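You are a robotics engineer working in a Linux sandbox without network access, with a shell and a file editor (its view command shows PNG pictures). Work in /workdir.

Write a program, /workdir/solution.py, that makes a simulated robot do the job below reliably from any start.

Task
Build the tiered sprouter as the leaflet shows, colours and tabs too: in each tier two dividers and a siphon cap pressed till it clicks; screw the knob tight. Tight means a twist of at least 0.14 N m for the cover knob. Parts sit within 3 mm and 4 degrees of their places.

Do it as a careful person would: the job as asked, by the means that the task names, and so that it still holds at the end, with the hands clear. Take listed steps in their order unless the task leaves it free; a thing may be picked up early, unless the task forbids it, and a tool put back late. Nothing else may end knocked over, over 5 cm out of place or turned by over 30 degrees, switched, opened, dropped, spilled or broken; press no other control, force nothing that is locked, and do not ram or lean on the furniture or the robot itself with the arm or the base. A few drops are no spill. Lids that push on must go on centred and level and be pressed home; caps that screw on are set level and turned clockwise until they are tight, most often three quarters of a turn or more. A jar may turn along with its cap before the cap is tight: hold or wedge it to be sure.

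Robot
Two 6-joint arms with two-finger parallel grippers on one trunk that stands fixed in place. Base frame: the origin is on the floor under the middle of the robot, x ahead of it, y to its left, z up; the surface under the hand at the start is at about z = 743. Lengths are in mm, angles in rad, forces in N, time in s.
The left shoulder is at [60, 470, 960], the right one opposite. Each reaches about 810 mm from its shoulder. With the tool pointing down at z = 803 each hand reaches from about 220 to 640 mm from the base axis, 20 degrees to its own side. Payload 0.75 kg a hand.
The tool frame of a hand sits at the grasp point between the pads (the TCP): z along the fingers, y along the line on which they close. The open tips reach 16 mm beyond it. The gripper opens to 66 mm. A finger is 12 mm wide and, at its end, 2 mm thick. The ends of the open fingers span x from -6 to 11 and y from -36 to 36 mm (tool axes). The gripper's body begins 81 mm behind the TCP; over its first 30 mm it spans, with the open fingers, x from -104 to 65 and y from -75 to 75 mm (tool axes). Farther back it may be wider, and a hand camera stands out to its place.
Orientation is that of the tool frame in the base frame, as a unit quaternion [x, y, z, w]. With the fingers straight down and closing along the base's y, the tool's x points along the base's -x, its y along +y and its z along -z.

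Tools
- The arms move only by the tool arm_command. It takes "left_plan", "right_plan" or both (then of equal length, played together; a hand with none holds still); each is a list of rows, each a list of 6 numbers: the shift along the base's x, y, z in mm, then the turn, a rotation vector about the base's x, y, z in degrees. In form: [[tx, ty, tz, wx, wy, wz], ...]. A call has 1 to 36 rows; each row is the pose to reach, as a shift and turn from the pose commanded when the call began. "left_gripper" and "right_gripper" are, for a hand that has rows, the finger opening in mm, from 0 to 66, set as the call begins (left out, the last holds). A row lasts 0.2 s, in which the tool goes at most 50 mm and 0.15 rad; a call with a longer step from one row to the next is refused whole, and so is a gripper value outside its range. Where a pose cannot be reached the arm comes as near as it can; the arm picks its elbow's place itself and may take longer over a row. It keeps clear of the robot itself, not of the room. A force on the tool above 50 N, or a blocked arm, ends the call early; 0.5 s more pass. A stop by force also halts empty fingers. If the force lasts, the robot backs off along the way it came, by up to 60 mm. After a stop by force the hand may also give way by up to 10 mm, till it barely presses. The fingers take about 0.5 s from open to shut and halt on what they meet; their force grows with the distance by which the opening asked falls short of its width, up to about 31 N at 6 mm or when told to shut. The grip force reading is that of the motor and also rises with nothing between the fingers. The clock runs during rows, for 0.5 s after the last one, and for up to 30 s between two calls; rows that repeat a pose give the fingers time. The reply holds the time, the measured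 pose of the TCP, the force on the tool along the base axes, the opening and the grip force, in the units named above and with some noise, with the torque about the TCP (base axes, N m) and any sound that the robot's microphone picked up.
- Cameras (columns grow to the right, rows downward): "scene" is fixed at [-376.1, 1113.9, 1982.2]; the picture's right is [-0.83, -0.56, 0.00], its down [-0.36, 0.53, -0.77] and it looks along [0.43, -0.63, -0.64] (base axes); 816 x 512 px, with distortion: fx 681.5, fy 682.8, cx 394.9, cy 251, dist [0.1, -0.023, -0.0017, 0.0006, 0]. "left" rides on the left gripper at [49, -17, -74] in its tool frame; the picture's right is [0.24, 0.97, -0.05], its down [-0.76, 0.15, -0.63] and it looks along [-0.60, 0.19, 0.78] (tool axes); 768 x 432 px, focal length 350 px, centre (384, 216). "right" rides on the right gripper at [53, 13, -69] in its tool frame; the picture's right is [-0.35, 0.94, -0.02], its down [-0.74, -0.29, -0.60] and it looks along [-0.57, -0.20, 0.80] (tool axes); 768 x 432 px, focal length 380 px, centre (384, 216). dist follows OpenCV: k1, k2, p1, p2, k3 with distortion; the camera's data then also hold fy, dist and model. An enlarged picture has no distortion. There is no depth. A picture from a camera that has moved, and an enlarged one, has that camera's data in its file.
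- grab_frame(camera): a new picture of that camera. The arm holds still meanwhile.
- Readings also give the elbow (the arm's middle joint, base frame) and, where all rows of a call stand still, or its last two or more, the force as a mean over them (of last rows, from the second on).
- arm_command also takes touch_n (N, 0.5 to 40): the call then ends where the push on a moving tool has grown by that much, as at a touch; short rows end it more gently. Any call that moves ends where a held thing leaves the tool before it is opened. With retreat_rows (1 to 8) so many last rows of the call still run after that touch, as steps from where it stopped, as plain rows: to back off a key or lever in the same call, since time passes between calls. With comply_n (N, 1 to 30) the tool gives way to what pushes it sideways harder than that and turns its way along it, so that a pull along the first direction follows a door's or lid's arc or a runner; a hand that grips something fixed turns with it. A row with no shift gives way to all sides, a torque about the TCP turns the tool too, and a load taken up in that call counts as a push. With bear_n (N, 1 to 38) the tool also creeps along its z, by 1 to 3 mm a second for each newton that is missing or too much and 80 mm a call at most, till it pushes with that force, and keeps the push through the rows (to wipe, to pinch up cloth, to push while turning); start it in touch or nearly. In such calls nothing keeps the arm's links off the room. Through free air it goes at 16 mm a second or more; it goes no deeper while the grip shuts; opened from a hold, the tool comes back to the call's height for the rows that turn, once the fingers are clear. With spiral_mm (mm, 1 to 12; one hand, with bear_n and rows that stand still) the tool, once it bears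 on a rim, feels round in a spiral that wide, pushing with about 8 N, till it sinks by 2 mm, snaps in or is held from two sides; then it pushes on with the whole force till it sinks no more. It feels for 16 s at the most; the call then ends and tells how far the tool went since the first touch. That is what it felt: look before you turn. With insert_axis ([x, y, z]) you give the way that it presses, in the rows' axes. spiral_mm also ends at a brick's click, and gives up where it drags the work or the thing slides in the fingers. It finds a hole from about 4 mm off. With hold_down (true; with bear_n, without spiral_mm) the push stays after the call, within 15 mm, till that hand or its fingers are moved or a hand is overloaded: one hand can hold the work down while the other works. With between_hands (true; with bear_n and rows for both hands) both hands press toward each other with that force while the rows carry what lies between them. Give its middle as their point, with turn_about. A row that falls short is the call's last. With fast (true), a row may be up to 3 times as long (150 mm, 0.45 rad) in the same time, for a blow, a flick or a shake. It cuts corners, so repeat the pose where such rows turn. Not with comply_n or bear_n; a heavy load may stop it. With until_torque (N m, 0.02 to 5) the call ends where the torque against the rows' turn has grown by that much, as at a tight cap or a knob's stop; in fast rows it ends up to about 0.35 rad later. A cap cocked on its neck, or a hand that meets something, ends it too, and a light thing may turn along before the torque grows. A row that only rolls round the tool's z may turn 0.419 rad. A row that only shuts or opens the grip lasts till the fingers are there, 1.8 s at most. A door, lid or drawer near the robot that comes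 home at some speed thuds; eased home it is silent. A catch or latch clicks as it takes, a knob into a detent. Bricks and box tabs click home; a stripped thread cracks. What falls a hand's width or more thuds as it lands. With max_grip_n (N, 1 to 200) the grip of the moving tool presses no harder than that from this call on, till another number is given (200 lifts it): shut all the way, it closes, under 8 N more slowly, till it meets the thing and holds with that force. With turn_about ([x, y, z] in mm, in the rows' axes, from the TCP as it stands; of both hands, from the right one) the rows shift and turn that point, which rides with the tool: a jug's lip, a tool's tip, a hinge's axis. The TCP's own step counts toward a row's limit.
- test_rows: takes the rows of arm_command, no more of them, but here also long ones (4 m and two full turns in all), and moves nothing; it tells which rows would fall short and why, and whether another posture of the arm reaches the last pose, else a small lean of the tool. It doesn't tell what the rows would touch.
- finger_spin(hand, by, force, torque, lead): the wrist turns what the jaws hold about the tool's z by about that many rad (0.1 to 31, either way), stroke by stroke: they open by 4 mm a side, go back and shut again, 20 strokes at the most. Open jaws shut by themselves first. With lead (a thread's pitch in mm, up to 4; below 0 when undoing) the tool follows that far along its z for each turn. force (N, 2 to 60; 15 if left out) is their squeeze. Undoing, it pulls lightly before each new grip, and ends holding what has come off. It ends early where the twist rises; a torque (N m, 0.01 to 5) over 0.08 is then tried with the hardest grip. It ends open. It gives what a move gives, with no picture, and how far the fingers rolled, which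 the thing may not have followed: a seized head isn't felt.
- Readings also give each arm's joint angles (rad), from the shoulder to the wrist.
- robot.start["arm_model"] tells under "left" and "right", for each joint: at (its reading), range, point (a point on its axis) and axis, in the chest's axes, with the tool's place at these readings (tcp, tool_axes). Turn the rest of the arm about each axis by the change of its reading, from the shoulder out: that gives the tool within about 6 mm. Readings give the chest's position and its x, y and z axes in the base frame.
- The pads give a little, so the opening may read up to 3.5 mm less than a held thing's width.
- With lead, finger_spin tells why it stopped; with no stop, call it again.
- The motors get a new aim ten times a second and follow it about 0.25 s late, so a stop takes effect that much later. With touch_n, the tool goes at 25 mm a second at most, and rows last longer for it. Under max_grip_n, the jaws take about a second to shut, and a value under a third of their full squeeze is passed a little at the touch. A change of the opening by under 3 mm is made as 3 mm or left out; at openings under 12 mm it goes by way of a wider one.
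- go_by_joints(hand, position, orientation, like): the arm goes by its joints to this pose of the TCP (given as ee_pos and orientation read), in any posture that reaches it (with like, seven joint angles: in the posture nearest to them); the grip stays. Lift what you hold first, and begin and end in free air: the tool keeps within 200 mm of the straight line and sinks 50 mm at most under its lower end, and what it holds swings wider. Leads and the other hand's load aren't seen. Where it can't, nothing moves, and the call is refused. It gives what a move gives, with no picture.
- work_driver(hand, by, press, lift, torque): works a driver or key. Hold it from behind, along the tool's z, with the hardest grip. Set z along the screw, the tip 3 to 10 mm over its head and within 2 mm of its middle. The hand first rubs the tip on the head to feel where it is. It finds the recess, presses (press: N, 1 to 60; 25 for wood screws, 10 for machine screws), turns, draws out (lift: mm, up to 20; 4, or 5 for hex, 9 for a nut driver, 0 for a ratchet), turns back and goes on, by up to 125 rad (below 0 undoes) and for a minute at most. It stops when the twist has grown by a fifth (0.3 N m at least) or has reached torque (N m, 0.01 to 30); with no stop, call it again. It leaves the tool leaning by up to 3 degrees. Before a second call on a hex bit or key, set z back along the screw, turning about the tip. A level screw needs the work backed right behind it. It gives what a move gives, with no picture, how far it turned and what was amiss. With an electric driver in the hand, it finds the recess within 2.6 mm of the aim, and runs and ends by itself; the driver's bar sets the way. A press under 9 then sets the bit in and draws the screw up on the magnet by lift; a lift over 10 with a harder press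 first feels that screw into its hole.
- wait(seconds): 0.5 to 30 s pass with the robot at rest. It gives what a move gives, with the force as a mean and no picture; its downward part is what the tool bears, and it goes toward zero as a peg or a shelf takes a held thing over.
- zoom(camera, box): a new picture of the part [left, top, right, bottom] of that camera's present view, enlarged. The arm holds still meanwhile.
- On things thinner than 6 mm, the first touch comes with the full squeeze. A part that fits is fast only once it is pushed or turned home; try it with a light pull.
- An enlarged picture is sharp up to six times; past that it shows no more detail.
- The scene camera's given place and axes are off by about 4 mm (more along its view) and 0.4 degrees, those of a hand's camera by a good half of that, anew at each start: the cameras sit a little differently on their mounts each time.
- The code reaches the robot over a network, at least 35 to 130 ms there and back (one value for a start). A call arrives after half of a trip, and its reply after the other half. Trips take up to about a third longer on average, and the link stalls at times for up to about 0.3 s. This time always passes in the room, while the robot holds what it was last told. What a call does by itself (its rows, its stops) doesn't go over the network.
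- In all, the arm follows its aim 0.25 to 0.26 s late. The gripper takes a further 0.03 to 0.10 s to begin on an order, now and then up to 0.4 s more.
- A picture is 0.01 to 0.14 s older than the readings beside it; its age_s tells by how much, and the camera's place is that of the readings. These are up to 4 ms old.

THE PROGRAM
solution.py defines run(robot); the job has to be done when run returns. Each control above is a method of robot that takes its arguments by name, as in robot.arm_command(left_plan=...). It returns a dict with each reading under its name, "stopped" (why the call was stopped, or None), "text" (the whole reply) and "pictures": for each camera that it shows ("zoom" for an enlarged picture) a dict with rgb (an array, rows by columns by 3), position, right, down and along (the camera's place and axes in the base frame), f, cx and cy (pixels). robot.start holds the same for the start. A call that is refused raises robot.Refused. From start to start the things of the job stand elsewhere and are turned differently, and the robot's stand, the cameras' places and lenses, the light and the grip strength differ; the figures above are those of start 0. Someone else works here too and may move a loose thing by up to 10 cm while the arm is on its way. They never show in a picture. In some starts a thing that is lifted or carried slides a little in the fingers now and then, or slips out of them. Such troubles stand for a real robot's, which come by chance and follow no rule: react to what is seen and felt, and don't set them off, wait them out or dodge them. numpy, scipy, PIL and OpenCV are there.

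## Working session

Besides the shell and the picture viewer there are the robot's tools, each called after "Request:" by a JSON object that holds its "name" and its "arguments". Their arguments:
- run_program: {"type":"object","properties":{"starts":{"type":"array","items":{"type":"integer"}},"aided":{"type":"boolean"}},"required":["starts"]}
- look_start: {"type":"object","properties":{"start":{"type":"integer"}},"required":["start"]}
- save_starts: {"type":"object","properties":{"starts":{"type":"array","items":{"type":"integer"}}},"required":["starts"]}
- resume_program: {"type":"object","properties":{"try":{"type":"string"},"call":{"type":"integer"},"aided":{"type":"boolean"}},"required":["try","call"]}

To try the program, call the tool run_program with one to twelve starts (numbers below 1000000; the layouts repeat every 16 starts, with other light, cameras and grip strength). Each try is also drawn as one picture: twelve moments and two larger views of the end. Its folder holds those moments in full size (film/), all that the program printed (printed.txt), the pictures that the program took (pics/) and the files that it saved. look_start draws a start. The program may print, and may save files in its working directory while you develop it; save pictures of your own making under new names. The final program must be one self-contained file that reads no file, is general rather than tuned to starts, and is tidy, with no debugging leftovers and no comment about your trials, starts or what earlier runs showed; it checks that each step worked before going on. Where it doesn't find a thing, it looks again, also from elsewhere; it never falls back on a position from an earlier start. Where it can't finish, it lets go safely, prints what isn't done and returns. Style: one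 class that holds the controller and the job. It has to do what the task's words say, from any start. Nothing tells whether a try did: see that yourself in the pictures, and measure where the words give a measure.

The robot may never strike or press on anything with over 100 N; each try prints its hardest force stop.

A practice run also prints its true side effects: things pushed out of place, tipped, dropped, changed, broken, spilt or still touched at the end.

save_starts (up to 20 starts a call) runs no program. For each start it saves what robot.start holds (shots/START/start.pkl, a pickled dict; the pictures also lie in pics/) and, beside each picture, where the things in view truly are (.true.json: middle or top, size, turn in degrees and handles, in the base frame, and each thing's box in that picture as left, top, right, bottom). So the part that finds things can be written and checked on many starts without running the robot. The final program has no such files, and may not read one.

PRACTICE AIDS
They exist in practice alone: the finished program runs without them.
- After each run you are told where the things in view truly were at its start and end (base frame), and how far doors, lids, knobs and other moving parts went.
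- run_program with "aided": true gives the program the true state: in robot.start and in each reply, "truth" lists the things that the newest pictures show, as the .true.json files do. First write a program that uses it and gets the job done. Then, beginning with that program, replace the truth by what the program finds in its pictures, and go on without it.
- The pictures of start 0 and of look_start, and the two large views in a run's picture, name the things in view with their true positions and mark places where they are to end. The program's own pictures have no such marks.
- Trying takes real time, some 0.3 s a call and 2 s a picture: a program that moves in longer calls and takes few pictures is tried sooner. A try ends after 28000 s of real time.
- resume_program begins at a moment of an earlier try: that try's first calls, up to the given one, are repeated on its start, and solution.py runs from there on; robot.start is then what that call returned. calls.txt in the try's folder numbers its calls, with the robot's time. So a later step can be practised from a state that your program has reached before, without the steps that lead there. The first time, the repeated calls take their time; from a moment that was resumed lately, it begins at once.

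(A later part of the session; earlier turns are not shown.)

```bash
cd /workdir && cat dev/p2.py
```

```text
MAP_LOW, MAP_HIGH, MAP_CELL = np.array([160., -600.]), np.array([800., 620.]), 4.
CELLS = np.dstack(np.meshgrid(*map(np.arange, MAP_LOW, MAP_HIGH, [MAP_CELL] * 2), indexing='ij'))
TABLE, BOARD = 1, 2
FORECOURT = block((0, 430), (-700, 700), (0,))[:, :2]
MIDDLE_PLACES = [(400, 220), (400, -240), (420, 10), (540, 220), (540, -220), (310, 250), (310, -270), (330, -10),
                 (580, -10)]
LEFT_PLACES = [(340, 390), (560, 370), (230, 430), (680, 300), (470, 520), (300, 170), (450, 330)]
RIGHT_PLACES = [(430, -410), (560, -390), (320, -450), (450, -540), (450, -300)]
WANDER = np.array([1.2, 1.2, 1.2, .005, .005, .005])
FEELERS = shift((0, 0, 0, 0, 1.2, -1.2), (0, 0, 1.2, -1.2, 0, 0))
SKID = np.array([1, 1, 0, 0, 0, .01])
GRASP = np.array([1.5, .3, 2, .025, .04, .01])
SLIDE = np.array([.4, .03, .4, .002, .015, .002])


class GiveUp(Exception):
    """The job cannot go on."""


class Builder:
    """Finds the parts, plans the moves and builds the sprouter."""

    def __init__(self, robot):
        self.robot = robot
        self.state, self.covariance = np.zeros(0), np.zeros((0, 0))
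        self.unknowns([.05])
        self.table = self.node(None, shift(z=743), (0, 0, 9, 0, 0, 0))
        self.board = self.node(self.table, shift(z=8.2), (0, 0, .5, 0, 0, 0))
        self.left, self.right = self.arms = [self.new_arm(name) for name in SHOULDERS]
        self.base = self.part('base', BASE, 'white')
        self.tiers = [self.part(f'{colour} tier', TIER, colour) for colour in ('green', 'yellow', 'orange')]
        self.cover = self.part('cover', COVER, 'white')
        self.dividers = [self.part(f'divider {n}', DIVIDER, 'white') for n in range(1, 7)]
        self.caps = [self.part(f'siphon cap {n}', CAP, 'red') for n in range(1, 4)]
        self.knob = self.part('knob', KNOB, 'dark green')
        self.large = [*self.tiers, self.cover, self.base]
        self.parts = [*self.large, *self.dividers, *self.caps, self.knob]
        self.ground_votes = np.zeros((3, *CELLS.shape[:2]))
        self.area = block((420, 430), (-200, 200), (0,))[:, :2]
        self.reply, self.doubt, self.album = robot.start, 1., []
        self.read(robot.start)

    # ------------------------------------------------------------ what is known

    def unknowns(self, deviations):
        """Adds entries to the filter's state and returns their indices."""
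        at = np.arange(len(deviations)) + len(self.state)
        self.state = np.pad(self.state, (0, len(at)))
        self.covariance = np.pad(self.covariance, (0, len(at)))
        self.covariance[at, at] = np.square(deviations)
        return at

    def node(self, parent, home, deviations=(0,) * 6, name=None, **traits):
        """A frame that rides on its parent: at its home, but for six entries of the state."""
        at = self.unknowns(deviations)
        return Record(name=name or f'frame {at[0]}', parent=parent, home=home, at=at, **traits)

    def part(self, name, model, tone):
        return self.node(self.table, np.eye(4), name=name, model=model, tone=tone, sized=True, known=False,
                         checked=False, disturbed=False, fitted=False)

    def new_arm(self, name):
        start, picture = self.robot.start, self.robot.start['pictures'][name]
        tool = rigid(Rotation.from_quat(start[f'{name}_orientation']).as_matrix(), start[f'{name}_ee_pos'])
        mount = inv(tool) @ rigid(np.transpose([picture[k] for k in ('right', 'down', 'along')]), picture['position'])
        ray = unit(TIP - mount[:3, 3])
        side = unit(np.cross((0, 1, 0), ray))
        arm = self.node(None, np.eye(4), WANDER, name, shoulder=SHOULDERS[name], joints=None, aim=None, held=None,
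                        bound_for=[],
                        bias=np.zeros((2, 6)), opening=OPEN, width=OPEN, force=np.zeros(3), f=picture['f'],
                        gains=colour_gains([picture['rgb']]),
                        gaze=rigid(np.transpose([side, np.cross(ray, side), ray]), mount[:3, 3]))
        arm.errors = self.unknowns([.015, .015, .02, .05, .05, .05] + [0, .01, .01, .005, .005, 0] + [8, 8, 8])
        arm.camera = self.node(arm, mount, (1.8, 1.8, 2.2, .003, .003, .003))
        arm.fingers = {side: self.node(arm, np.eye(4), (.3, .2, .3, 0, 0, 0), model=model, tone='black', sized=False)
                       for side, model in FINGERS.items()}
        arm.body = self.node(arm, np.eye(4), model=gripper_body(mount), sized=False)
        return arm

    def size(self, thing=None):
        """The parts' size against the nominal one."""
        return 1 + self.state[0] if thing is None or thing.sized else 1.

    def sized(self, poses):
        poses = np.array(poses)
        poses[..., :3, 3] *= self.size()
        return poses

    def frame(self, node):
        """A node's pose in the room, and the twist that each entry of the state gives it."""
        outer, motion = np.eye(4), np.zeros((6, len(self.state)))
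        if node.parent:
            outer, motion = self.frame(node.parent)
        elif node in self.arms:
            offsets, sag, stand = np.split(self.state[node.errors], [6, 12])
            frames = links(node.shoulder + stand, node.joints + offsets + sag * node.load)
            outer, columns = frames[-1], joint_twists(frames)
            motion[:, node.errors] = np.c_[columns, columns * node.load, np.eye(6, 3)]
        pose = outer @ nudged(node.home, self.state[node.at])
        motion[:3, node.at[:3]] = outer[:3, :3]
        motion[:, node.at[3:]] = twists(outer[:3, :3].T, pose[:3, 3])
        return pose, motion

    def pose(self, node):
        return self.frame(node)[0]

    def placing(self, thing, pose=None):
        """Takes the model's points into the room."""
        return (self.pose(thing) if pose is None else pose) @ np.diag([self.size(thing)] * 3 + [1])

    def middle(self, thing, pose=None):
        return apply(self.placing(thing, pose), (0, 0, thing.model.height / 2))

    def level(self, surface):
        return self.pose(surface)[Z, 3]

    def put(self, thing, parent, pose, deviations, pivot=None):
        """From now on the thing rides on the parent, about at this pose."""
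        thing.parent, thing.home, thing.known = parent, inv(self.pose(parent)) @ pose, True
        self.state[thing.at] = self.covariance[thing.at] = self.covariance[:, thing.at] = 0
        self.loosen(thing, deviations, pivot)

    def loosen(self, thing, deviations, pivot=None):
        """The thing may have shifted, and turned about the pivot or its middle, by so much (in its parent's axes)."""
        pivot = self.middle(thing) if pivot is None else pivot
        lever = (self.pose(thing)[:3, 3] - pivot) @ self.pose(thing.parent)[:3, :3]
        spread = np.eye(6)
        spread[:3, 3:] = np.cross(np.eye(3), lever).T
        spread *= deviations
        self.covariance[np.ix_(thing.at, thing.at)] += spread @ spread.T

    def anchor(self, thing, camera):
        """The thing's place on the ground was taken from the camera's, so it shares the errors of that."""
        (pose, own), (eye, motion) = self.frame(thing), self.frame(camera)
        slopes = at_point(own - motion, self.middle(thing))
        ray = pose[:3, 3] - eye[:3, 3]
        slopes = np.vstack([slopes[:2] - np.outer(ray[:2] / ray[Z], slopes[Z]), slopes[5]])
        at, mixing = thing.at[[X, Y, 5]], np.eye(len(self.state))
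        mixing[at] = 2 * mixing[at] - np.linalg.solve(slopes[:, at], slopes)
        self.covariance = mixing @ self.covariance @ mixing.T

    def remember(self, thing):
        return self.state.copy(), self.covariance.copy(), thing.parent, thing.home, getattr(thing, 'known', True)

    def recall(self, thing, memory):
        state, covariance, thing.parent, thing.home, thing.known = memory
        self.state, self.covariance = state.copy(), covariance.copy()

    def known(self, things=None):
        return [thing for thing in (self.parts if things is None else things) if thing.known]

    # ------------------------------------------------------------ seeing

    def look(self, arm, things=(), margin=15.):
        """A picture of the arm's camera, enlarged round the things."""
        view = Record(arm=arm, reply=self.reply, pose=self.pose(arm.camera), f=arm.f, centre=np.array([384., 216.]),
                      size=(768, 432))
        box = None
        if things:
            pixels, local = project(view, np.vstack([apply(self.placing(t), t.model.corners) for t in things]))
            pad = margin * view.f / np.maximum(local[:, 2:], 30)
            low, high = np.clip([(pixels - pad).min(0), (pixels + pad).max(0)], 0, view.size)
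            half = view.centre * max(.2, *((high - low) / view.size))
            middle = np.clip((low + high) / 2, half, view.size - half)
            if half[0] < 350:
                box = np.rint([*(middle - half), *(middle + half)]).astype(int).tolist()
        reply = self.robot.zoom(camera=arm.name, box=box) if box else self.robot.grab_frame(camera=arm.name)
        picture = reply['pictures']['zoom' if box else arm.name]
        view.rgb = cv2.GaussianBlur(np.asarray(picture['rgb'], 'f4'), (0, 0), .7) * arm.gains
        view.f, view.size = picture['f'], view.rgb.shape[1::-1]
        view.centre = np.array([picture['cx'], picture['cy']]) - .5
        return view

    def occluders(self, view):
        fingers = [finger for arm in self.arms for finger in arm.fingers.values()]
        return [*self.known(), *fingers, self.other(view.arm).body]

    def in_sight(self, view, points, but=None):
        """Which points of the room lie in the picture with nothing known in front of them."""
        view.pose = self.pose(view.arm.camera)
        eye = view.pose[:3, 3]
        pixels, local = project(view, points)
        seen = in_picture(view, pixels) & (local[:, Z] > 10)
        rays = unit(points - eye)
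        for other in self.occluders(view):
            placing = self.placing(other)
            passing = norm(np.cross(rays[seen], placing[:3, 3] - eye), axis=1)
            if other is not but and (passing < 1.5 * other.model.radius).any():
                seen[seen] = ~hidden_by(other.model, apply(inv(placing), points[seen]), apply(inv(placing), eye))
        return seen

    def sight(self, view, thing):
        """The points of the thing's edges that the view should show."""
        placing, edges = self.placing(thing), thing.model.edges
        eye = apply(inv(placing), self.pose(view.arm.camera)[:3, 3])
        points, directions, numbers = edge_points(thing.model, eye, view.f, 6)
        seen = self.in_sight(view, apply(placing, points), None if thing.sized else thing)
        sure, convex = np.array([(edge.sure, edge.convex) for edge in edges])[numbers].T
        tones = np.array([edge.tone or thing.tone for edge in edges])[numbers]
        if thing.model is DIVIDER and thing.parent not in (self.table, self.board):
            sure = convex
        backed = hidden_by(thing.model, points, 2 * points - eye)
        useless = np.where(backed, convex, (tones == 'light') & ~sure)
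        sure, seen = sure & ~useless, seen & ~useless
        pixels, onward = (project(view, apply(placing, p[seen]))[0] for p in (points, points + .1 * directions))
        return Record(view=view, thing=thing, points=points[seen], pixels=pixels, numbers=numbers[seen],
                      normals=unit(onward - pixels)[:, ::-1] * (-1, 1), sure=sure[seen], share=seen[sure].mean(),
                      tones=tones[seen])

    def slopes(self, sight):
        """How far the sight's points now lie along their normals, how that changes with the state, and px per mm."""
        view, size = sight.view, self.size(sight.thing)
        (pose, own), (view.pose, camera) = self.frame(sight.thing), self.frame(view.arm.camera)
        places = apply(pose, sight.points * size)
        pixels, local = project(view, places)
        scale = view.f / np.maximum(local[:, Z], 1)
        pull = np.c_[sight.normals, -(sight.normals * (pixels - view.centre)).sum(1) / view.f]
        pull = pull * scale[:, None] @ view.pose[:3, :3].T
        slopes = np.c_[pull, np.cross(places, pull)] @ (own - camera)
        slopes[:, 0] = sight.thing.sized * (pull * (places - pose[:3, 3])).sum(1) / size
        return ((pixels - sight.pixels) * sight.normals).sum(1), slopes, scale

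    def match(self, sight, most):
        """Notes the likeliest edges near each point of a sight, as far out as it may be wrong."""
        slopes = self.slopes(sight)[1][::4]
        doubt = np.sqrt(((slopes @ self.covariance) * slopes).sum(1).max())
        sight.reach = int(min(most, 3 * doubt + 7)) // 2 * 2
        evidence, places = edge_evidence(sight.view.rgb, sight.pixels, sight.normals, sight.tones, sight.reach)
        evidence[~sight.sure] *= most < 10
        sight.slide = sight.normals @ best_slide(evidence, sight.normals, sight.reach) if most > 20 else 0
        best = np.argsort(-evidence, 1)[:, :5]
        sight.evidence, sight.places = np.take_along_axis(evidence, best, 1), np.take_along_axis(places, best, 1)

    def fit(self, thing, views, guess=0):
        """Updates the filter so that the thing's model lies on the views' edges, and tells how well it does."""
        prior, self.state = self.state, self.state + guess
        for most in (48, 16, 8, 4):
            sights = [sight for sight in (self.sight(view, thing) for view in views) if sight.sure.sum() > 7]
            if not sights:
                return Record(quality=0., score=0., share=0., surprise=0., sights=[])
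            for sight in sights:
                self.match(sight, most)
            for step, narrowing in enumerate((3, 4, 5, 6.5)):
                normal, pull = 0, 0
                for sight in sights:
                    moved, slopes, scale = self.slopes(sight)
                    blur = np.hypot(max(sight.reach / narrowing, .9), .12 * scale)
                    misses = sight.places - moved[:, None]
                    offsets = misses - np.reshape(sight.slide, (-1, 1)) * (step == 0)
                    odds = sight.evidence * np.exp(-.5 * (offsets / blur[:, None]) ** 2)
                    total = odds.sum(1)
                    sight.weights = 1.12 * total / (total + .12)
                    variance = self.doubt ** 2 + blur ** 2 / 2 + (.25 * scale) ** 2
                    trust = sight.weights * min(1, 70 / len(total)) / variance
                    normal = normal + slopes.T @ (slopes * trust[:, None])
                    pull = pull + slopes.T @ (trust * (odds * misses).sum(1) / (total + 1e-9))
                used = np.flatnonzero(np.diag(normal))
                square = np.ix_(used, used)
                gain = inv(np.eye(len(used)) + normal[square] @ self.covariance[square])
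                force = gain @ (pull + normal @ (self.state - prior))[used]
                self.state = prior + self.covariance[:, used] @ force
        surprise = force @ self.covariance[square] @ force
        shrunk = self.covariance - self.covariance[:, used] @ gain @ normal[square] @ self.covariance[used]
        self.covariance = (shrunk + shrunk.T) / 2
        counts = np.array([min(sight.sure.sum(), 60) for sight in sights]) + 1e-9
        supports = [support(sight.weights[sight.sure], sight.normals[sight.sure]) for sight in sights]
        return Record(quality=np.average(supports, weights=counts), surprise=surprise, sights=sights,
                      score=np.mean(np.concatenate([sight.weights for sight in sights])),
                      share=max(sight.share for sight in sights))

    def track(self, thing, views, slack=None, least=.6, guess=0):
        """Looks for the thing close to where it is thought to be. Nothing is learnt unless it is found."""
        memory = self.remember(thing)
        if slack is not None:
            self.loosen(thing, slack, apply(self.pose(thing.parent), TIP) if thing.parent in self.arms else None)
        result = self.fit(thing, views, guess)
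        found = result.quality > least and result.surprise < 30
        if not found:
            self.recall(thing, memory)
        return found

    def track_held(self, thing, views, slack=1.):
        """Tracks a thing in the fingers, also if it has slid down or swung between them."""
        if self.track(thing, views, slack * SLIDE, .6):
            return True
        arm, memory, results = thing.parent, self.remember(thing), []
        tips = self.pose(arm) @ shift(*TIP)
        down = unit(-tips[Z, :3] * (1, 0, 1))
        slides = product(shift(*np.outer(down, (0, 6, 12, 18))), turn(Y, (0, -.2, .2)))
        for pose in tips @ slides @ inv(tips) @ self.pose(thing):
            self.put(thing, arm, pose, GRASP * 1.5, tips[:3, 3])
            result = self.fit(thing, views)
            results.append(((result.quality + result.score) / 2 - result.surprise / 200, self.remember(thing)))
            self.recall(thing, memory)
        quality, memory = max(results, key=lambda result: result[0])
        if quality > .5:
            self.recall(thing, memory)
        return quality > .5

    def relocate(self, thing, view, radius=70.):
        """Tracks a thing that the view may show farther from its place than a fit reaches."""
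        stance = shift(z=(self.level(thing) - self.level(self.resting(thing)[0])) / self.size())
        for found in self.spot(view, thing, stance, self.middle(thing), radius)[:1]:
            (pose, own), camera = self.frame(thing), self.frame(view.arm.camera)[1]
            miss = min((change_between(pose, found @ twin) for twin in BOTH_WAYS), key=lambda miss: abs(miss[5]))
            slopes = at_point(own - camera, pose[:3, 3])
            spread = slopes @ self.covariance @ slopes.T + np.diag(np.square((3, 3, 6, .2, .2, .05)))
            return self.track(thing, [view], least=.72, guess=self.covariance @ slopes.T @ np.linalg.solve(spread, miss))
        return None

    def resting(self, thing):
        """The surface on which a loose thing is expected, and by how much its height and its lean may differ."""
        if thing.model.twins is None:
            return self.board, 6., .25 if thing.model is KNOB else .05
        if thing is self.base:
            return self.table, .5, .002
        return (self.board, 7., .06) if thing.disturbed else (self.board, .5, .002)

    def try_poses(self, thing, view, poses, slack=4., least=.7, share=.45):
        """Fits a loose thing from each of the poses and keeps the best fit, if it is good. Returns the good fits."""
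        memory, results = self.remember(thing), []
        surface, rise, tipped = self.resting(thing)
        for pose in poses:
            self.put(thing, surface, pose, (slack, slack, rise, tipped, tipped, min(slack / thing.model.radius, .25)))
            self.anchor(thing, view.arm.camera)
            result = self.fit(thing, [view])
            result.memory, result.pose = self.remember(thing), self.pose(thing)
            self.recall(thing, memory)
            if min(result.quality, result.score + .2) > least and result.surprise < 30 and result.share > share:
                results.append(result)
        results.sort(key=lambda result: -result.score)
        if results:
            self.recall(thing, results[0].memory)
        return results

    def uncovered(self, view, but=None):
        """Mask of the pixels that show neither a finger nor a known thing."""
        view.pose = self.pose(view.arm.camera)
        mask = np.ones(view.size[::-1], 'u1')
        for thing in self.occluders(view):
            if thing is not but:
                placing = self.placing(thing)
                for solid in thing.model.solids:
                    pixels, local = project(view, apply(placing, solid))
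                    if local[:, Z].min() > 0 or thing.parent is view.arm:
                        fill_hull(mask, pixels, 0)
        return cv2.erode(mask, np.ones((5, 5)))

    def likeness(self, view, thing, free):
        """For each pixel: from 1 where it looks like the thing to -1 where it doesn't. White counts by contrast."""
        sure, level = tone_measures(view.rgb, thing.tone)
        width = int(14 * view.f / (view.pose[Z, 3] - self.level(self.board))) | 1
        if thing.model is DIVIDER:
            sure = sure * ramp(cv2.morphologyEx(level, cv2.MORPH_TOPHAT, np.ones((width, width))), .08, .3)
        elif thing.tone == 'white':
            nearby, count = (cv2.blur(image.astype('f4'), (3 * width // 2,) * 2) for image in (level * free, free))
            sure = sure * ramp(level - nearby / (count + 1e-6), -.04, .04)
        return (2 * sure - 1) * free

    def spot(self, view, thing, stance, near=None, radius=150.):
        """Poses, best first, in which the thing would explain a patch of the view, resting in this stance."""
        model, cell, ground = thing.model, thing.model.cell, self.level(self.resting(thing)[0])
        likeness = self.likeness(view, thing, self.uncovered(view, thing))
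        eye = view.pose[:3, 3]
        near, radius = (eye[:2], 1.5 * (eye[Z] - ground)) if near is None else (near[:2], radius)
        low, high = np.maximum(near - radius, MAP_LOW), np.minimum(near + radius, MAP_HIGH)
        if (high - low).min() < 20:
            return []
        yaws = model.yaws[:1] if model.twins is None and abs(stance[Z, Z]) > .9 else model.yaws
        turned = turn(Z, yaws) @ self.sized(stance)
        solids = [apply(self.placing(thing, turned), solid) for solid in model.ridges or model.solids]
        z = ground + max(solid[..., Z].max() for solid in solids)
        half, tile = int((1.15 * model.radius + 1.3 * min(model.height, 30)) / cell), int(100 / cell)
        flat = from_above(view, cv2.blur(likeness, (2, 2)), low - half * cell, high + half * cell, cell, z)
        scores, which = np.zeros((2, len(flat) - 2 * half, flat.shape[1] - 2 * half))
        for i, j in np.mgrid[:len(scores):tile, :scores.shape[1]:tile].reshape(2, -1).T:
            patch = flat[i:i + tile + 2 * half, j:j + tile + 2 * half]
            place = np.array([*(low + cell * (np.array([i, j]) + np.array(patch.shape) / 2 - half)), ground])
            for k in range(len(yaws)):
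                inside = np.zeros((2 * half + 1,) * 2, 'f4')
                for solid in solids:
                    rays = solid[k] + place - eye
                    shadow = (eye + rays * ((z - eye[Z]) / rays[:, 2:]) - place)[:, :2]
                    fill_hull(inside, shadow[:, ::-1] / cell + half, 1)
                if (patch > 0).sum() < .3 * inside.sum():
                    break
                rim = cv2.dilate(inside, np.ones((7, 7))) - inside
                score = cv2.matchTemplate(patch, .6 * inside / inside.sum() - .4 * rim / rim.sum(), cv2.TM_CCORR)
                here = np.s_[i:i + tile, j:j + tile]
                which[here][score > scores[here]] = k
                scores[here] = np.maximum(score, scores[here])
        poses = []
        while scores.max() > .33 and len(poses) < 9:
            peak = np.unravel_index(scores.argmax(), scores.shape)
            k = int(which[peak])
            poses.append(shift(*(low + cell * np.array(peak)), ground) @ turned[k])
            footprint = np.vstack([solid[k] for solid in solids])[:, None] * 1.5 + circle(4, 0, count=6)
            fill_hull(scores, (footprint.reshape(-1, 3)[:, :2] / cell + peak)[:, ::-1], 0)
        return poses

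    def discover(self, view, things, near=None, radius=150.):
        """Looks all over the view for those of the things that aren't known."""
        for kind in {(thing.model.name, thing.tone): thing for thing in things if not thing.known}.values():
            missing = [t for t in things if t.model is kind.model and t.tone == kind.tone and not t.known]
            poses = [pose for stance in kind.model.stances for pose in self.spot(view, kind, stance, near, radius)]
            failures = 0
            while missing and poses and failures < 3:
                close = [norm(self.middle(kind, pose) - self.middle(kind, poses[0])) < 12 for pose in poses]
                rivals = [pose for pose, is_close in zip(poses, close) if is_close]
                poses = [pose for pose, is_close in zip(poses, close) if not is_close]
                if self.try_poses(missing[0], view, rivals, share=.6 if kind.tone == 'white' else .5):
                    missing.pop(0)
                else:
                    failures += 1

    def map_ground(self, view):
        """Notes where the view shows bare table, bare board or something else."""
        free = self.uncovered(view)
        z = self.level(self.table) + 4
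        rgb = from_above(view, cv2.blur(view.rgb, (3, 3)), MAP_LOW, MAP_HIGH, MAP_CELL, z) + 1
        distance = norm(CELLS - view.pose[:2, 3], axis=2) / (view.pose[Z, 3] - z)
        seen = (from_above(view, free, MAP_LOW, MAP_HIGH, MAP_CELL, z) > .99) & (distance < 1.4)
        warmth = np.log(rgb[..., 0] / rgb[..., 2])
        inner = seen & (CELLS[..., X] > 340) & (self.beyond(CELLS) < 60)
        if inner.sum() < 500:
            return
        grey = np.median(rgb[inner & (warmth < np.percentile(warmth[inner], 5) + .12)], 0)
        warmth -= np.log(grey[0] / grey[2])
        light = rgb.sum(2) / grey.sum()
        kind = np.where((abs(warmth) < .16) & (light > .55) & (light < 1.5), TABLE,
                        np.where((warmth > .2) & (warmth < .9) & (light > .8), BOARD, 0))
        for k, votes in enumerate(self.ground_votes):
            votes += (seen & (kind == k)) / (1 + distance ** 2)
```

```bash
cd /workdir && cat dev/p3.py dev/p4.py
```

```text
    # ------------------------------------------------------------ moving

    def read(self, reply):
        """Takes in a reply's readings. The farther a hand has moved, the less is known of its remaining error."""
        self.reply = reply
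        for arm in self.arms:
            joints = np.delete(reply[f'{arm.name}_joint angles'], 2)
            if arm is self.left:
                joints[[0, 3, 5]] *= -1
            frames = links(arm.shoulder, joints)
            slopes = tool_slopes(frames)[:3]
            miss = reply[f'{arm.name}_ee_pos'] - frames[-1][:3, 3]
            joints += slopes.T @ np.linalg.solve(slopes @ slopes.T + 2e4 * np.eye(3), miss)
            if arm.joints is not None:
                kept = np.exp(-norm((joints - arm.joints) * (2, 2, 1.5, 1, 1, .5)))
                self.state[arm.at] *= kept
                self.covariance[arm.at] *= kept
                self.covariance[:, arm.at] *= kept
                self.covariance[arm.at, arm.at] += (1 - kept ** 2) * (self.doubt * WANDER) ** 2
            arm.joints, arm.load = joints, levers(frames)
            arm.width, arm.force = reply[f'{arm.name}_width'], np.array(reply[f'{arm.name}_force'])
            for side, finger in arm.fingers.items():
                finger.home = shift(y=side * arm.width / 2)

    def other(self, arm):
        return self.right if arm is self.left else self.left

    def solve(self, arm, poses):
        """The joint readings at which the tool truly has the poses, and the strain of that (infinite: impossible)."""
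        offsets, sag, stand = np.split(self.state[arm.errors], [6, 12])
        joints, stretch = joints_for(arm.shoulder + stand, poses @ inv(nudged(arm.home, self.state[arm.at])))
        joints = joints - offsets - sag * levers(links(arm.shoulder, joints))
        room = np.minimum(joints - LOWEST_JOINTS, HIGHEST_JOINTS - joints).min(-1)
        strain = ramp(stretch, STRETCH - 25, STRETCH) ** 2 + ramp(room, .25, 0) ** 2 + .02 * joints[..., 5] ** 2
        return joints, np.where((stretch < STRETCH) & (room > 0), strain, np.inf)

    def tool_at(self, arm, joints):
        """The tool's true poses at these joint readings."""
        offsets, sag, stand = np.split(self.state[arm.errors], [6, 12])
        true = joints + offsets + sag * levers(links(arm.shoulder, joints))
        return links(arm.shoulder + stand, true)[-1] @ nudged(arm.home, self.state[arm.at])

    def send(self, arm, aims, **options):
        """Commands a row for each set of joint angles, with more between them where a step would be too long."""
        rows = []
        for start, end in zip([arm.aim, *aims], aims):
            step = change_between(*links(arm.shoulder, np.array([start, end]))[-1])
            count = int(max(norm(step[:3]) / 48, norm(step[3:]) / .145)) + 1
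            rows += list(np.linspace(start, end, count + 1)[1:])
        for first in range(0, len(rows), 36):
            chunk = np.array([arm.aim, *rows[first:first + 36]])
            origin, *poses = links(arm.shoulder, chunk)[-1]
            plan = [(change_between(origin, pose) * np.repeat([1, 180 / pi], 3)).tolist() for pose in poses]
            self.read(self.robot.arm_command(**{f'{arm.name}_plan': plan}, **options))
            arm.aim = chunk[-1]
            if self.reply['stopped']:
                self.resume(arm)
                return False
        return True

    def resume(self, arm):
        """After a stop the robot commands the pose that it measured."""
        arm.aim, arm.bias = arm.joints.copy(), np.zeros((2, 6))

    def follow(self, arm, waypoints, pace=1., opening=None, push=0., free=True):
        """Goes through joint readings, commanding each joint as far off as its sag and friction need.

        The pace is a share of the top speed. At the end the tool pushes down with so many N, if it meets something.
        """
        path = np.array([arm.joints, *waypoints])
        poses = links(arm.shoulder, path)[-1]
        steps = [change_between(start, end) for start, end in zip(poses, poses[1:])]
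        spans = [max(norm(step[:3]) / 44, norm(step[3:]) / .135, abs(change).max() / .16, 1e-3)
                 for step, change in zip(steps, np.diff(path, axis=0))]
        marks = np.r_[0, np.cumsum(spans)]
        times, speed = [marks[-1]], .05
        while times[-1] > speed:
            times.append(times[-1] - speed)
            speed = min(2.6 * speed, pace)
        times = np.array([0, *times[::-1]])
        rows = np.transpose([np.interp(times, marks, joint) for joint in path.T])
        legs = np.diff(path, axis=0)[np.clip(np.searchsorted(marks, times) - 1, 0, len(steps) - 1)]
        lag, aims = arm.joints - arm.aim, []
        for row, leg, up, down in zip(rows, legs, *(resting_lags(arm.shoulder, rows) + arm.bias[:, None])):
            lag = np.select([leg > 1e-9, leg < -1e-9], [up, down], np.clip(lag, .8 * up + .2 * down, .2 * up + .8 * down))
            aims.append(row - lag)
        if push:
            bend = -push * tool_slopes(links(arm.shoulder, path[-1]))[Z] / STIFFNESS
            aims += list(np.linspace(aims[-1], aims[-1] + bend, int(push / 4) + 2)[1:])
        options = {}
        if opening is not None and opening != arm.opening:
            arm.opening, options = opening, {f'{arm.name}_gripper': float(opening), 'max_grip_n': 200}
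        finished = self.send(arm, [*aims, aims[-1]], **options)
        miss = arm.joints - path[-1]
        if finished and free and abs(miss).max() < .04 and norm(arm.force) < 16:
            moved = np.array([legs[-1] > 1e-9, legs[-1] < -1e-9])
            arm.bias = np.clip(arm.bias + (.5 * moved + .15 * moved[::-1]) * miss, -.02, .02)
        return finished

    def economical(self, arm, pose):
        """Joint readings for a pose, leaving still those joints whose coarse steps would do more harm than good."""
        joints = self.solve(arm, pose)[0]
        slopes = tool_slopes(links(arm.shoulder, joints)) / np.array([.3, .3, 1., .008, .008, .005])[:, None]
        best = (np.inf, None)
        for moving in np.indices((2,) * 6).reshape(6, -1).T.astype(bool):
            change = np.zeros(6)
            change[moving] = np.linalg.lstsq(slopes[:, moving], slopes @ (joints - arm.joints), rcond=None)[0]
            cost = ((slopes @ (joints - arm.joints - change)) ** 2).sum() + ((.0011 * slopes[:, moving]) ** 2).sum()
            best = min(best, (cost, change), key=lambda choice: choice[0])
        return arm.joints + best[1]

    def glide(self, arm, pose, pace=.35, tries=1, tolerance=.5, **options):
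        """A short straight move, repeated till the tool is over the place to within the tolerance."""
        for attempt in range(tries):
            miss = change_between(self.pose(arm), pose)
            joints = self.economical(arm, pose)
            close = norm(miss[:2]) < tolerance and abs(miss[Z]) < 3 * tolerance and norm(miss[3:]) < .03 * tolerance
            if attempt and (close or (joints == arm.joints).all()):
                break
            if abs(joints - arm.joints).max() > .8 or not self.follow(arm, [joints], pace, **options):
                return False
        return True

    def grip(self, arm, opening, force=200):
        arm.opening = opening
        return self.send(arm, [arm.aim] * (2 if force == 200 else 6), max_grip_n=force,
                         **{f'{arm.name}_gripper': float(opening)})

    def beyond(self, points, *more):
        """How far points lie beyond the area over which the parts are spread, widened to take in some more corners."""
        corners = [apply(self.placing(t), t.model.corners)[:, :2] for t in self.known() if t.parent not in self.arms]
        corners = np.vstack([self.area, *corners])
        self.area = corners[ConvexHull(corners).vertices]
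        sides = ConvexHull(np.vstack([self.area, *more])).equations
        return (points[..., :2] @ sides[:, :2].T + sides[:, 2]).max(-1)

    @staticmethod
    def distance_to(mask, points):
        """How far points lie from the cells of the ground map that the mask marks."""
        distances = MAP_CELL * (np.minimum(cv2.distanceTransform((~mask).astype('u1'), cv2.DIST_L2, 5), 500) - .5)
        cells = np.clip(np.rint((points[..., :2] - MAP_LOW) / MAP_CELL), 0, np.array(mask.shape) - 1).astype(int)
        return distances[cells[..., X], cells[..., Y]]

    def clearance(self, arm, poses, opening, load=None, ignore=()):
        """For each tool pose, the least room round the fingers and round the rest of the hand, with its load."""
        spheres = hand_spheres(opening, arm.camera.home)
        if load:
            held = apply(inv(self.pose(arm)) @ self.placing(load), load.model.corners)
            pairs = np.random.default_rng(0).integers(len(held), size=(2, 150))
            spheres = np.vstack([spheres, np.pad(np.vstack([held, held[pairs].mean(0)]), ((0, 0), (0, 1)))])
        points, radii = apply(poses, spheres[:, :3]), spheres[:, 3]
        height = points[..., Z] - self.level(self.table)
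        beside = np.where(height < 6, self.distance_to(self.ground_votes.argmax(0) == BOARD, points), np.inf)
        room = np.where(radii > 0, height - 9, beside)
        outside = self.beyond(points, FORECOURT) - 15
        room = np.minimum(room, np.where(outside > -radii, np.maximum(.45 * height - .9 * outside, height - 290), np.inf))
        room = np.minimum(room, np.maximum(points[..., X] - 175, points[..., Z] - 835))
        for thing in self.known():
            if thing is not load and thing not in ignore:
                near = norm(points - self.middle(thing), axis=-1) < 1.1 * thing.model.radius + radii + 40
                depth = depth_in(thing.model, apply(inv(self.placing(thing)), points[near])) * self.size()
                room[near] = np.minimum(room[near], depth)
        other = self.other(arm)
        if other not in ignore:
            body = np.vstack([hand_spheres(0, other.camera.home)[:9], [0, 0, -25, 35 + other.width / 2]])
            for pose in [self.pose(other), *other.bound_for]:
                gaps = norm(points[..., None, :] - apply(pose, body[:, :3]), axis=-1) - body[:, 3] - 15
                room = np.minimum(room, gaps.min(-1))
        room -= radii
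        return room[..., radii == 0].min(-1), room[..., radii > 0].min(-1)

    def travel(self, arm, pose, opening=None):
        """Goes to a pose through free air, no higher than it takes to clear everything."""
        start, goal = self.pose(arm), self.solve(arm, pose)[0]
        widest = max(arm.width, opening or 0)
        best = (-np.inf, None)
        for z in min(start[Z, 3], pose[Z, 3]) + np.array([0, 20, 40, 65, 95, 130, 170, 220, 280]):
            lifted = [self.solve(arm, shift(z=z - end[Z, 3]) @ end)[0] for end in (start, pose) if z > end[Z, 3] + 5]
            waypoints = np.clip([*lifted, goal], LOWEST_JOINTS - .05, HIGHEST_JOINTS + .02)
            steps = np.vstack([np.linspace(a, b, int(abs(b - a).max() / .04) + 2)
                               for a, b in zip([arm.joints, *waypoints], waypoints)])
            poses = self.tool_at(arm, steps)
            room = np.minimum(*self.clearance(arm, poses, widest, arm.held))
            away = [norm(poses[:, :2, 3] - end[:2, 3], axis=1) + 60 * abs(steps[:, 5] - joints[5])
                    for end, joints in ((start, arm.joints), (pose, goal))]
            wanted = np.minimum(np.minimum(room[0] + .4 * away[0], room[-1] + .4 * away[1]) - 3, 22)
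            spare = (room - wanted).min()
            if spare > best[0] + 2:
                best = (spare, waypoints)
            if spare >= 0:
                break
        return self.follow(arm, best[1], opening=opening)

    def vantage(self, arm, point, distance, elevation, bearing=None):
        """A free pose from which the arm's camera sees the point between the fingers, or None."""
        bearings, elevations, stretches = np.meshgrid(around(36), elevation + np.array([0, -7, 7, -14, 14, -25]),
                                                      (1, 1.2, 1.5))
        poses = (shift(*point) @ turn(Z, bearings) @ turn(Y, radians(elevations - 90)) @ DOWN
                 @ shift(z=-distance * stretches) @ inv(arm.gaze))
        joints, cost = self.solve(arm, poses)
        cost += abs(elevations - elevation) / 10 + 3 * (stretches - 1) + .6 * abs(joints - arm.joints).max(-1)
        if bearing is not None:
            cost += 4 * np.arccos(np.cos(bearings[..., None] - bearing)).min(-1)
        order = np.argsort(cost, None)[:np.isfinite(cost).sum()]
        for batch in np.array_split(order, len(order) // 12 + 1):
            choices = poses.reshape(-1, 4, 4)[batch]
            for pose, room in zip(choices, np.minimum(*self.clearance(arm, choices, OPEN))):
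                if room > 18:
                    return pose
        return None

    def view_from(self, arm, point, distance, elevation, bearing=None):
        pose = self.vantage(arm, point, distance, elevation, bearing)
        return pose is not None and self.travel(arm, pose, OPEN)

    def park(self, arm):
        self.travel(arm, shift(*arm.shoulder + (290, 0, 40)) @ DOWN, OPEN)


    # ------------------------------------------------------------ finding the parts

    def begin(self):
        """Takes both hands to a known commanded pose over their own sides."""
        for arm in self.arms:
            pose = shift(*arm.shoulder) @ turn(Z, -.5 * np.sign(arm.shoulder[Y])) @ shift(290, 0, 45) @ DOWN
            self.read(self.robot.go_by_joints(hand=arm.name, position=pose[:3, 3].tolist(),
                                              orientation=Rotation.from_matrix(pose[:3, :3]).as_quat().tolist()))
            arm.aim = joints_for(arm.shoulder, pose)[0]

    def nearest_arm(self, point):
        return self.left if point[Y] > 0 else self.right

    @staticmethod
    def outward(arm, point):
        return np.arctan2(point[Y] - arm.shoulder[Y], point[X] - arm.shoulder[X])

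    def get_bearings(self, view, things):
        """Corrects the camera's place by those of the things that are known and in view."""
        shares = {thing.name: self.sight(view, thing).share for thing in self.known(things)}
        found = []
        for thing in sorted(self.known(things), key=lambda t: (t.tone == 'white') * .3 - shares[t.name]):
            if shares[thing.name] > .5:
                if self.track(thing, [view], least=.72) or (not found and self.relocate(thing, view)):
                    found.append(thing)
                    if thing is not self.cover and not thing.checked:
                        self.check_mark(thing, view)
        return found

    def scan(self, arm, wanted=()):
        """Takes a wide picture, gets its bearings from the known things in it, and looks for the wanted ones."""
        view = self.look(arm)
        if self.doubt > 1:
            self.album.append(view)
            for finger in arm.fingers.values():
                self.track(finger, [view])
        self.study(view, wanted)

    def study(self, view, wanted):
        self.get_bearings(view, self.large)
        self.discover(view, wanted)
        if self.doubt == 1:
            self.map_ground(view)

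    def search(self, things, places):
        """Looks over the table, place by place, till the things are known."""
        for place in places:
            if len(self.known(things)) == len(things):
                return True
            arm = self.nearest_arm(place)
            if self.view_from(arm, (*place, self.level(self.board)), 330, 68):
                self.scan(arm, things)
        return len(self.known(things)) == len(things)

    def check_mark(self, thing, view):
        """Settles which way round the base or a tier is, if the view shows a side without the label or the tab."""
        mark, tone = (LABEL, 'dark green') if thing is self.base else (TAB, thing.tone)
        missing = []
        for twin in BOTH_WAYS:
            points = apply(self.placing(thing) @ twin, mark)
            seen = self.in_sight(view, points)
            pixels = project(view, points)[0]
            clear = np.linalg.eigvalsh(np.cov(pixels.T)).min() > 7
            colours = cv2.remap(view.rgb, pixels[None].astype('f4'), None, cv2.INTER_LINEAR)
            missing.append(clear * np.mean(seen * (1 - tone_measures(colours, tone)[0])))
        if not thing.checked and max(missing) > .7 and min(missing) < .45:
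            thing.checked = True
            if missing[0] > missing[1]:
                thing.home = thing.home @ BOTH_WAYS[1]
        return missing

    def check_stance(self, thing, view):
        """Settles how a round thing lies, if one way explains a close view clearly better than all others."""
        near = self.middle(thing)
        poses = [pose for stance in thing.model.stances[:2] for pose in self.spot(view, thing, stance, near, 22)[:1]]
        poses += [pose @ self.sized(thing.model.stances[2]) for pose in poses]
        results = self.try_poses(thing, view, poses, least=.5)
        rivals = [result.score for result in results if result.pose[:3, Z] @ results[0].pose[:3, Z] < .9]
        thing.checked = bool(results) and results[0].score > max([.7, *rivals]) + .05
        return bool(results)

    def inspect(self, thing):
        """Looks at a thing from several sides till it is clear which way round it is."""
        point = self.middle(thing)
        arm, is_round = self.nearest_arm(point), thing.model.twins is None
        axis = self.pose(thing)[:3, Y]
        bearing = np.arctan2(axis[Y], axis[X]) + np.array([0, pi]) if thing is self.base else self.outward(arm, point)
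        for swing in (0, .9, -.9, 1.8):
            if self.view_from(arm, point, 170 if is_round else 270, 45 if thing is self.base else 62, bearing + swing):
                view = self.look(arm, [thing], 20)
                if is_round:
                    self.check_stance(thing, view)
                elif self.track(thing, [view]):
                    self.check_mark(thing, view)
            if thing.checked:
                return True
        return False

    def survey(self):
        """Finds all parts. Views of the large ones from several sides tell the parts' size and the arms' errors."""
        self.doubt = 4
        self.search(self.large, MIDDLE_PLACES + LEFT_PLACES + RIGHT_PLACES)
        for arm in self.arms:
            self.park(self.other(arm))
            for thing in self.known(self.large):
                point = self.middle(thing)
                if thing is self.base or self.nearest_arm(point) is arm:
                    for swing, distance in ((-.9, 300), (.9, 250)):
                        if self.view_from(arm, point, distance, 60, self.outward(arm, point) + swing):
                            self.scan(arm, self.large)
            if self.view_from(arm, (330, 0, self.level(self.table)), 330, 65):
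                self.scan(arm)
        latest = self.reply
        for self.doubt in (2, 1):
            for view in self.album:
                self.read(view.reply)
                self.study(view, ())
        self.read(latest)
        for arm in self.arms:
            arm.gains = arm.gains * colour_gains([view.rgb for view in self.album if view.arm is arm])
        self.album.clear()
        self.search(self.dividers, RIGHT_PLACES + MIDDLE_PLACES + LEFT_PLACES)
        self.search([*self.caps, self.knob], LEFT_PLACES + MIDDLE_PLACES + RIGHT_PLACES)

    def find(self, thing):
        """Looks for a thing that isn't known, first where it was last, and makes sure which way round it is."""
        if not thing.known:
            near = self.middle(thing)[:2]
            places = sorted(MIDDLE_PLACES + LEFT_PLACES + RIGHT_PLACES, key=lambda place: norm(place - near))
            self.search([thing], [near] * thing.disturbed + places)
        return thing.known and (thing.checked or thing.model in (COVER, DIVIDER) or self.inspect(thing))

    def lose(self, thing):
        """The thing isn't where it was thought to be."""
        self.put(thing, self.table, self.pose(thing), (1, 1, 1, 0, 0, 0))
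        thing.known, thing.checked, thing.disturbed = False, False, True
```

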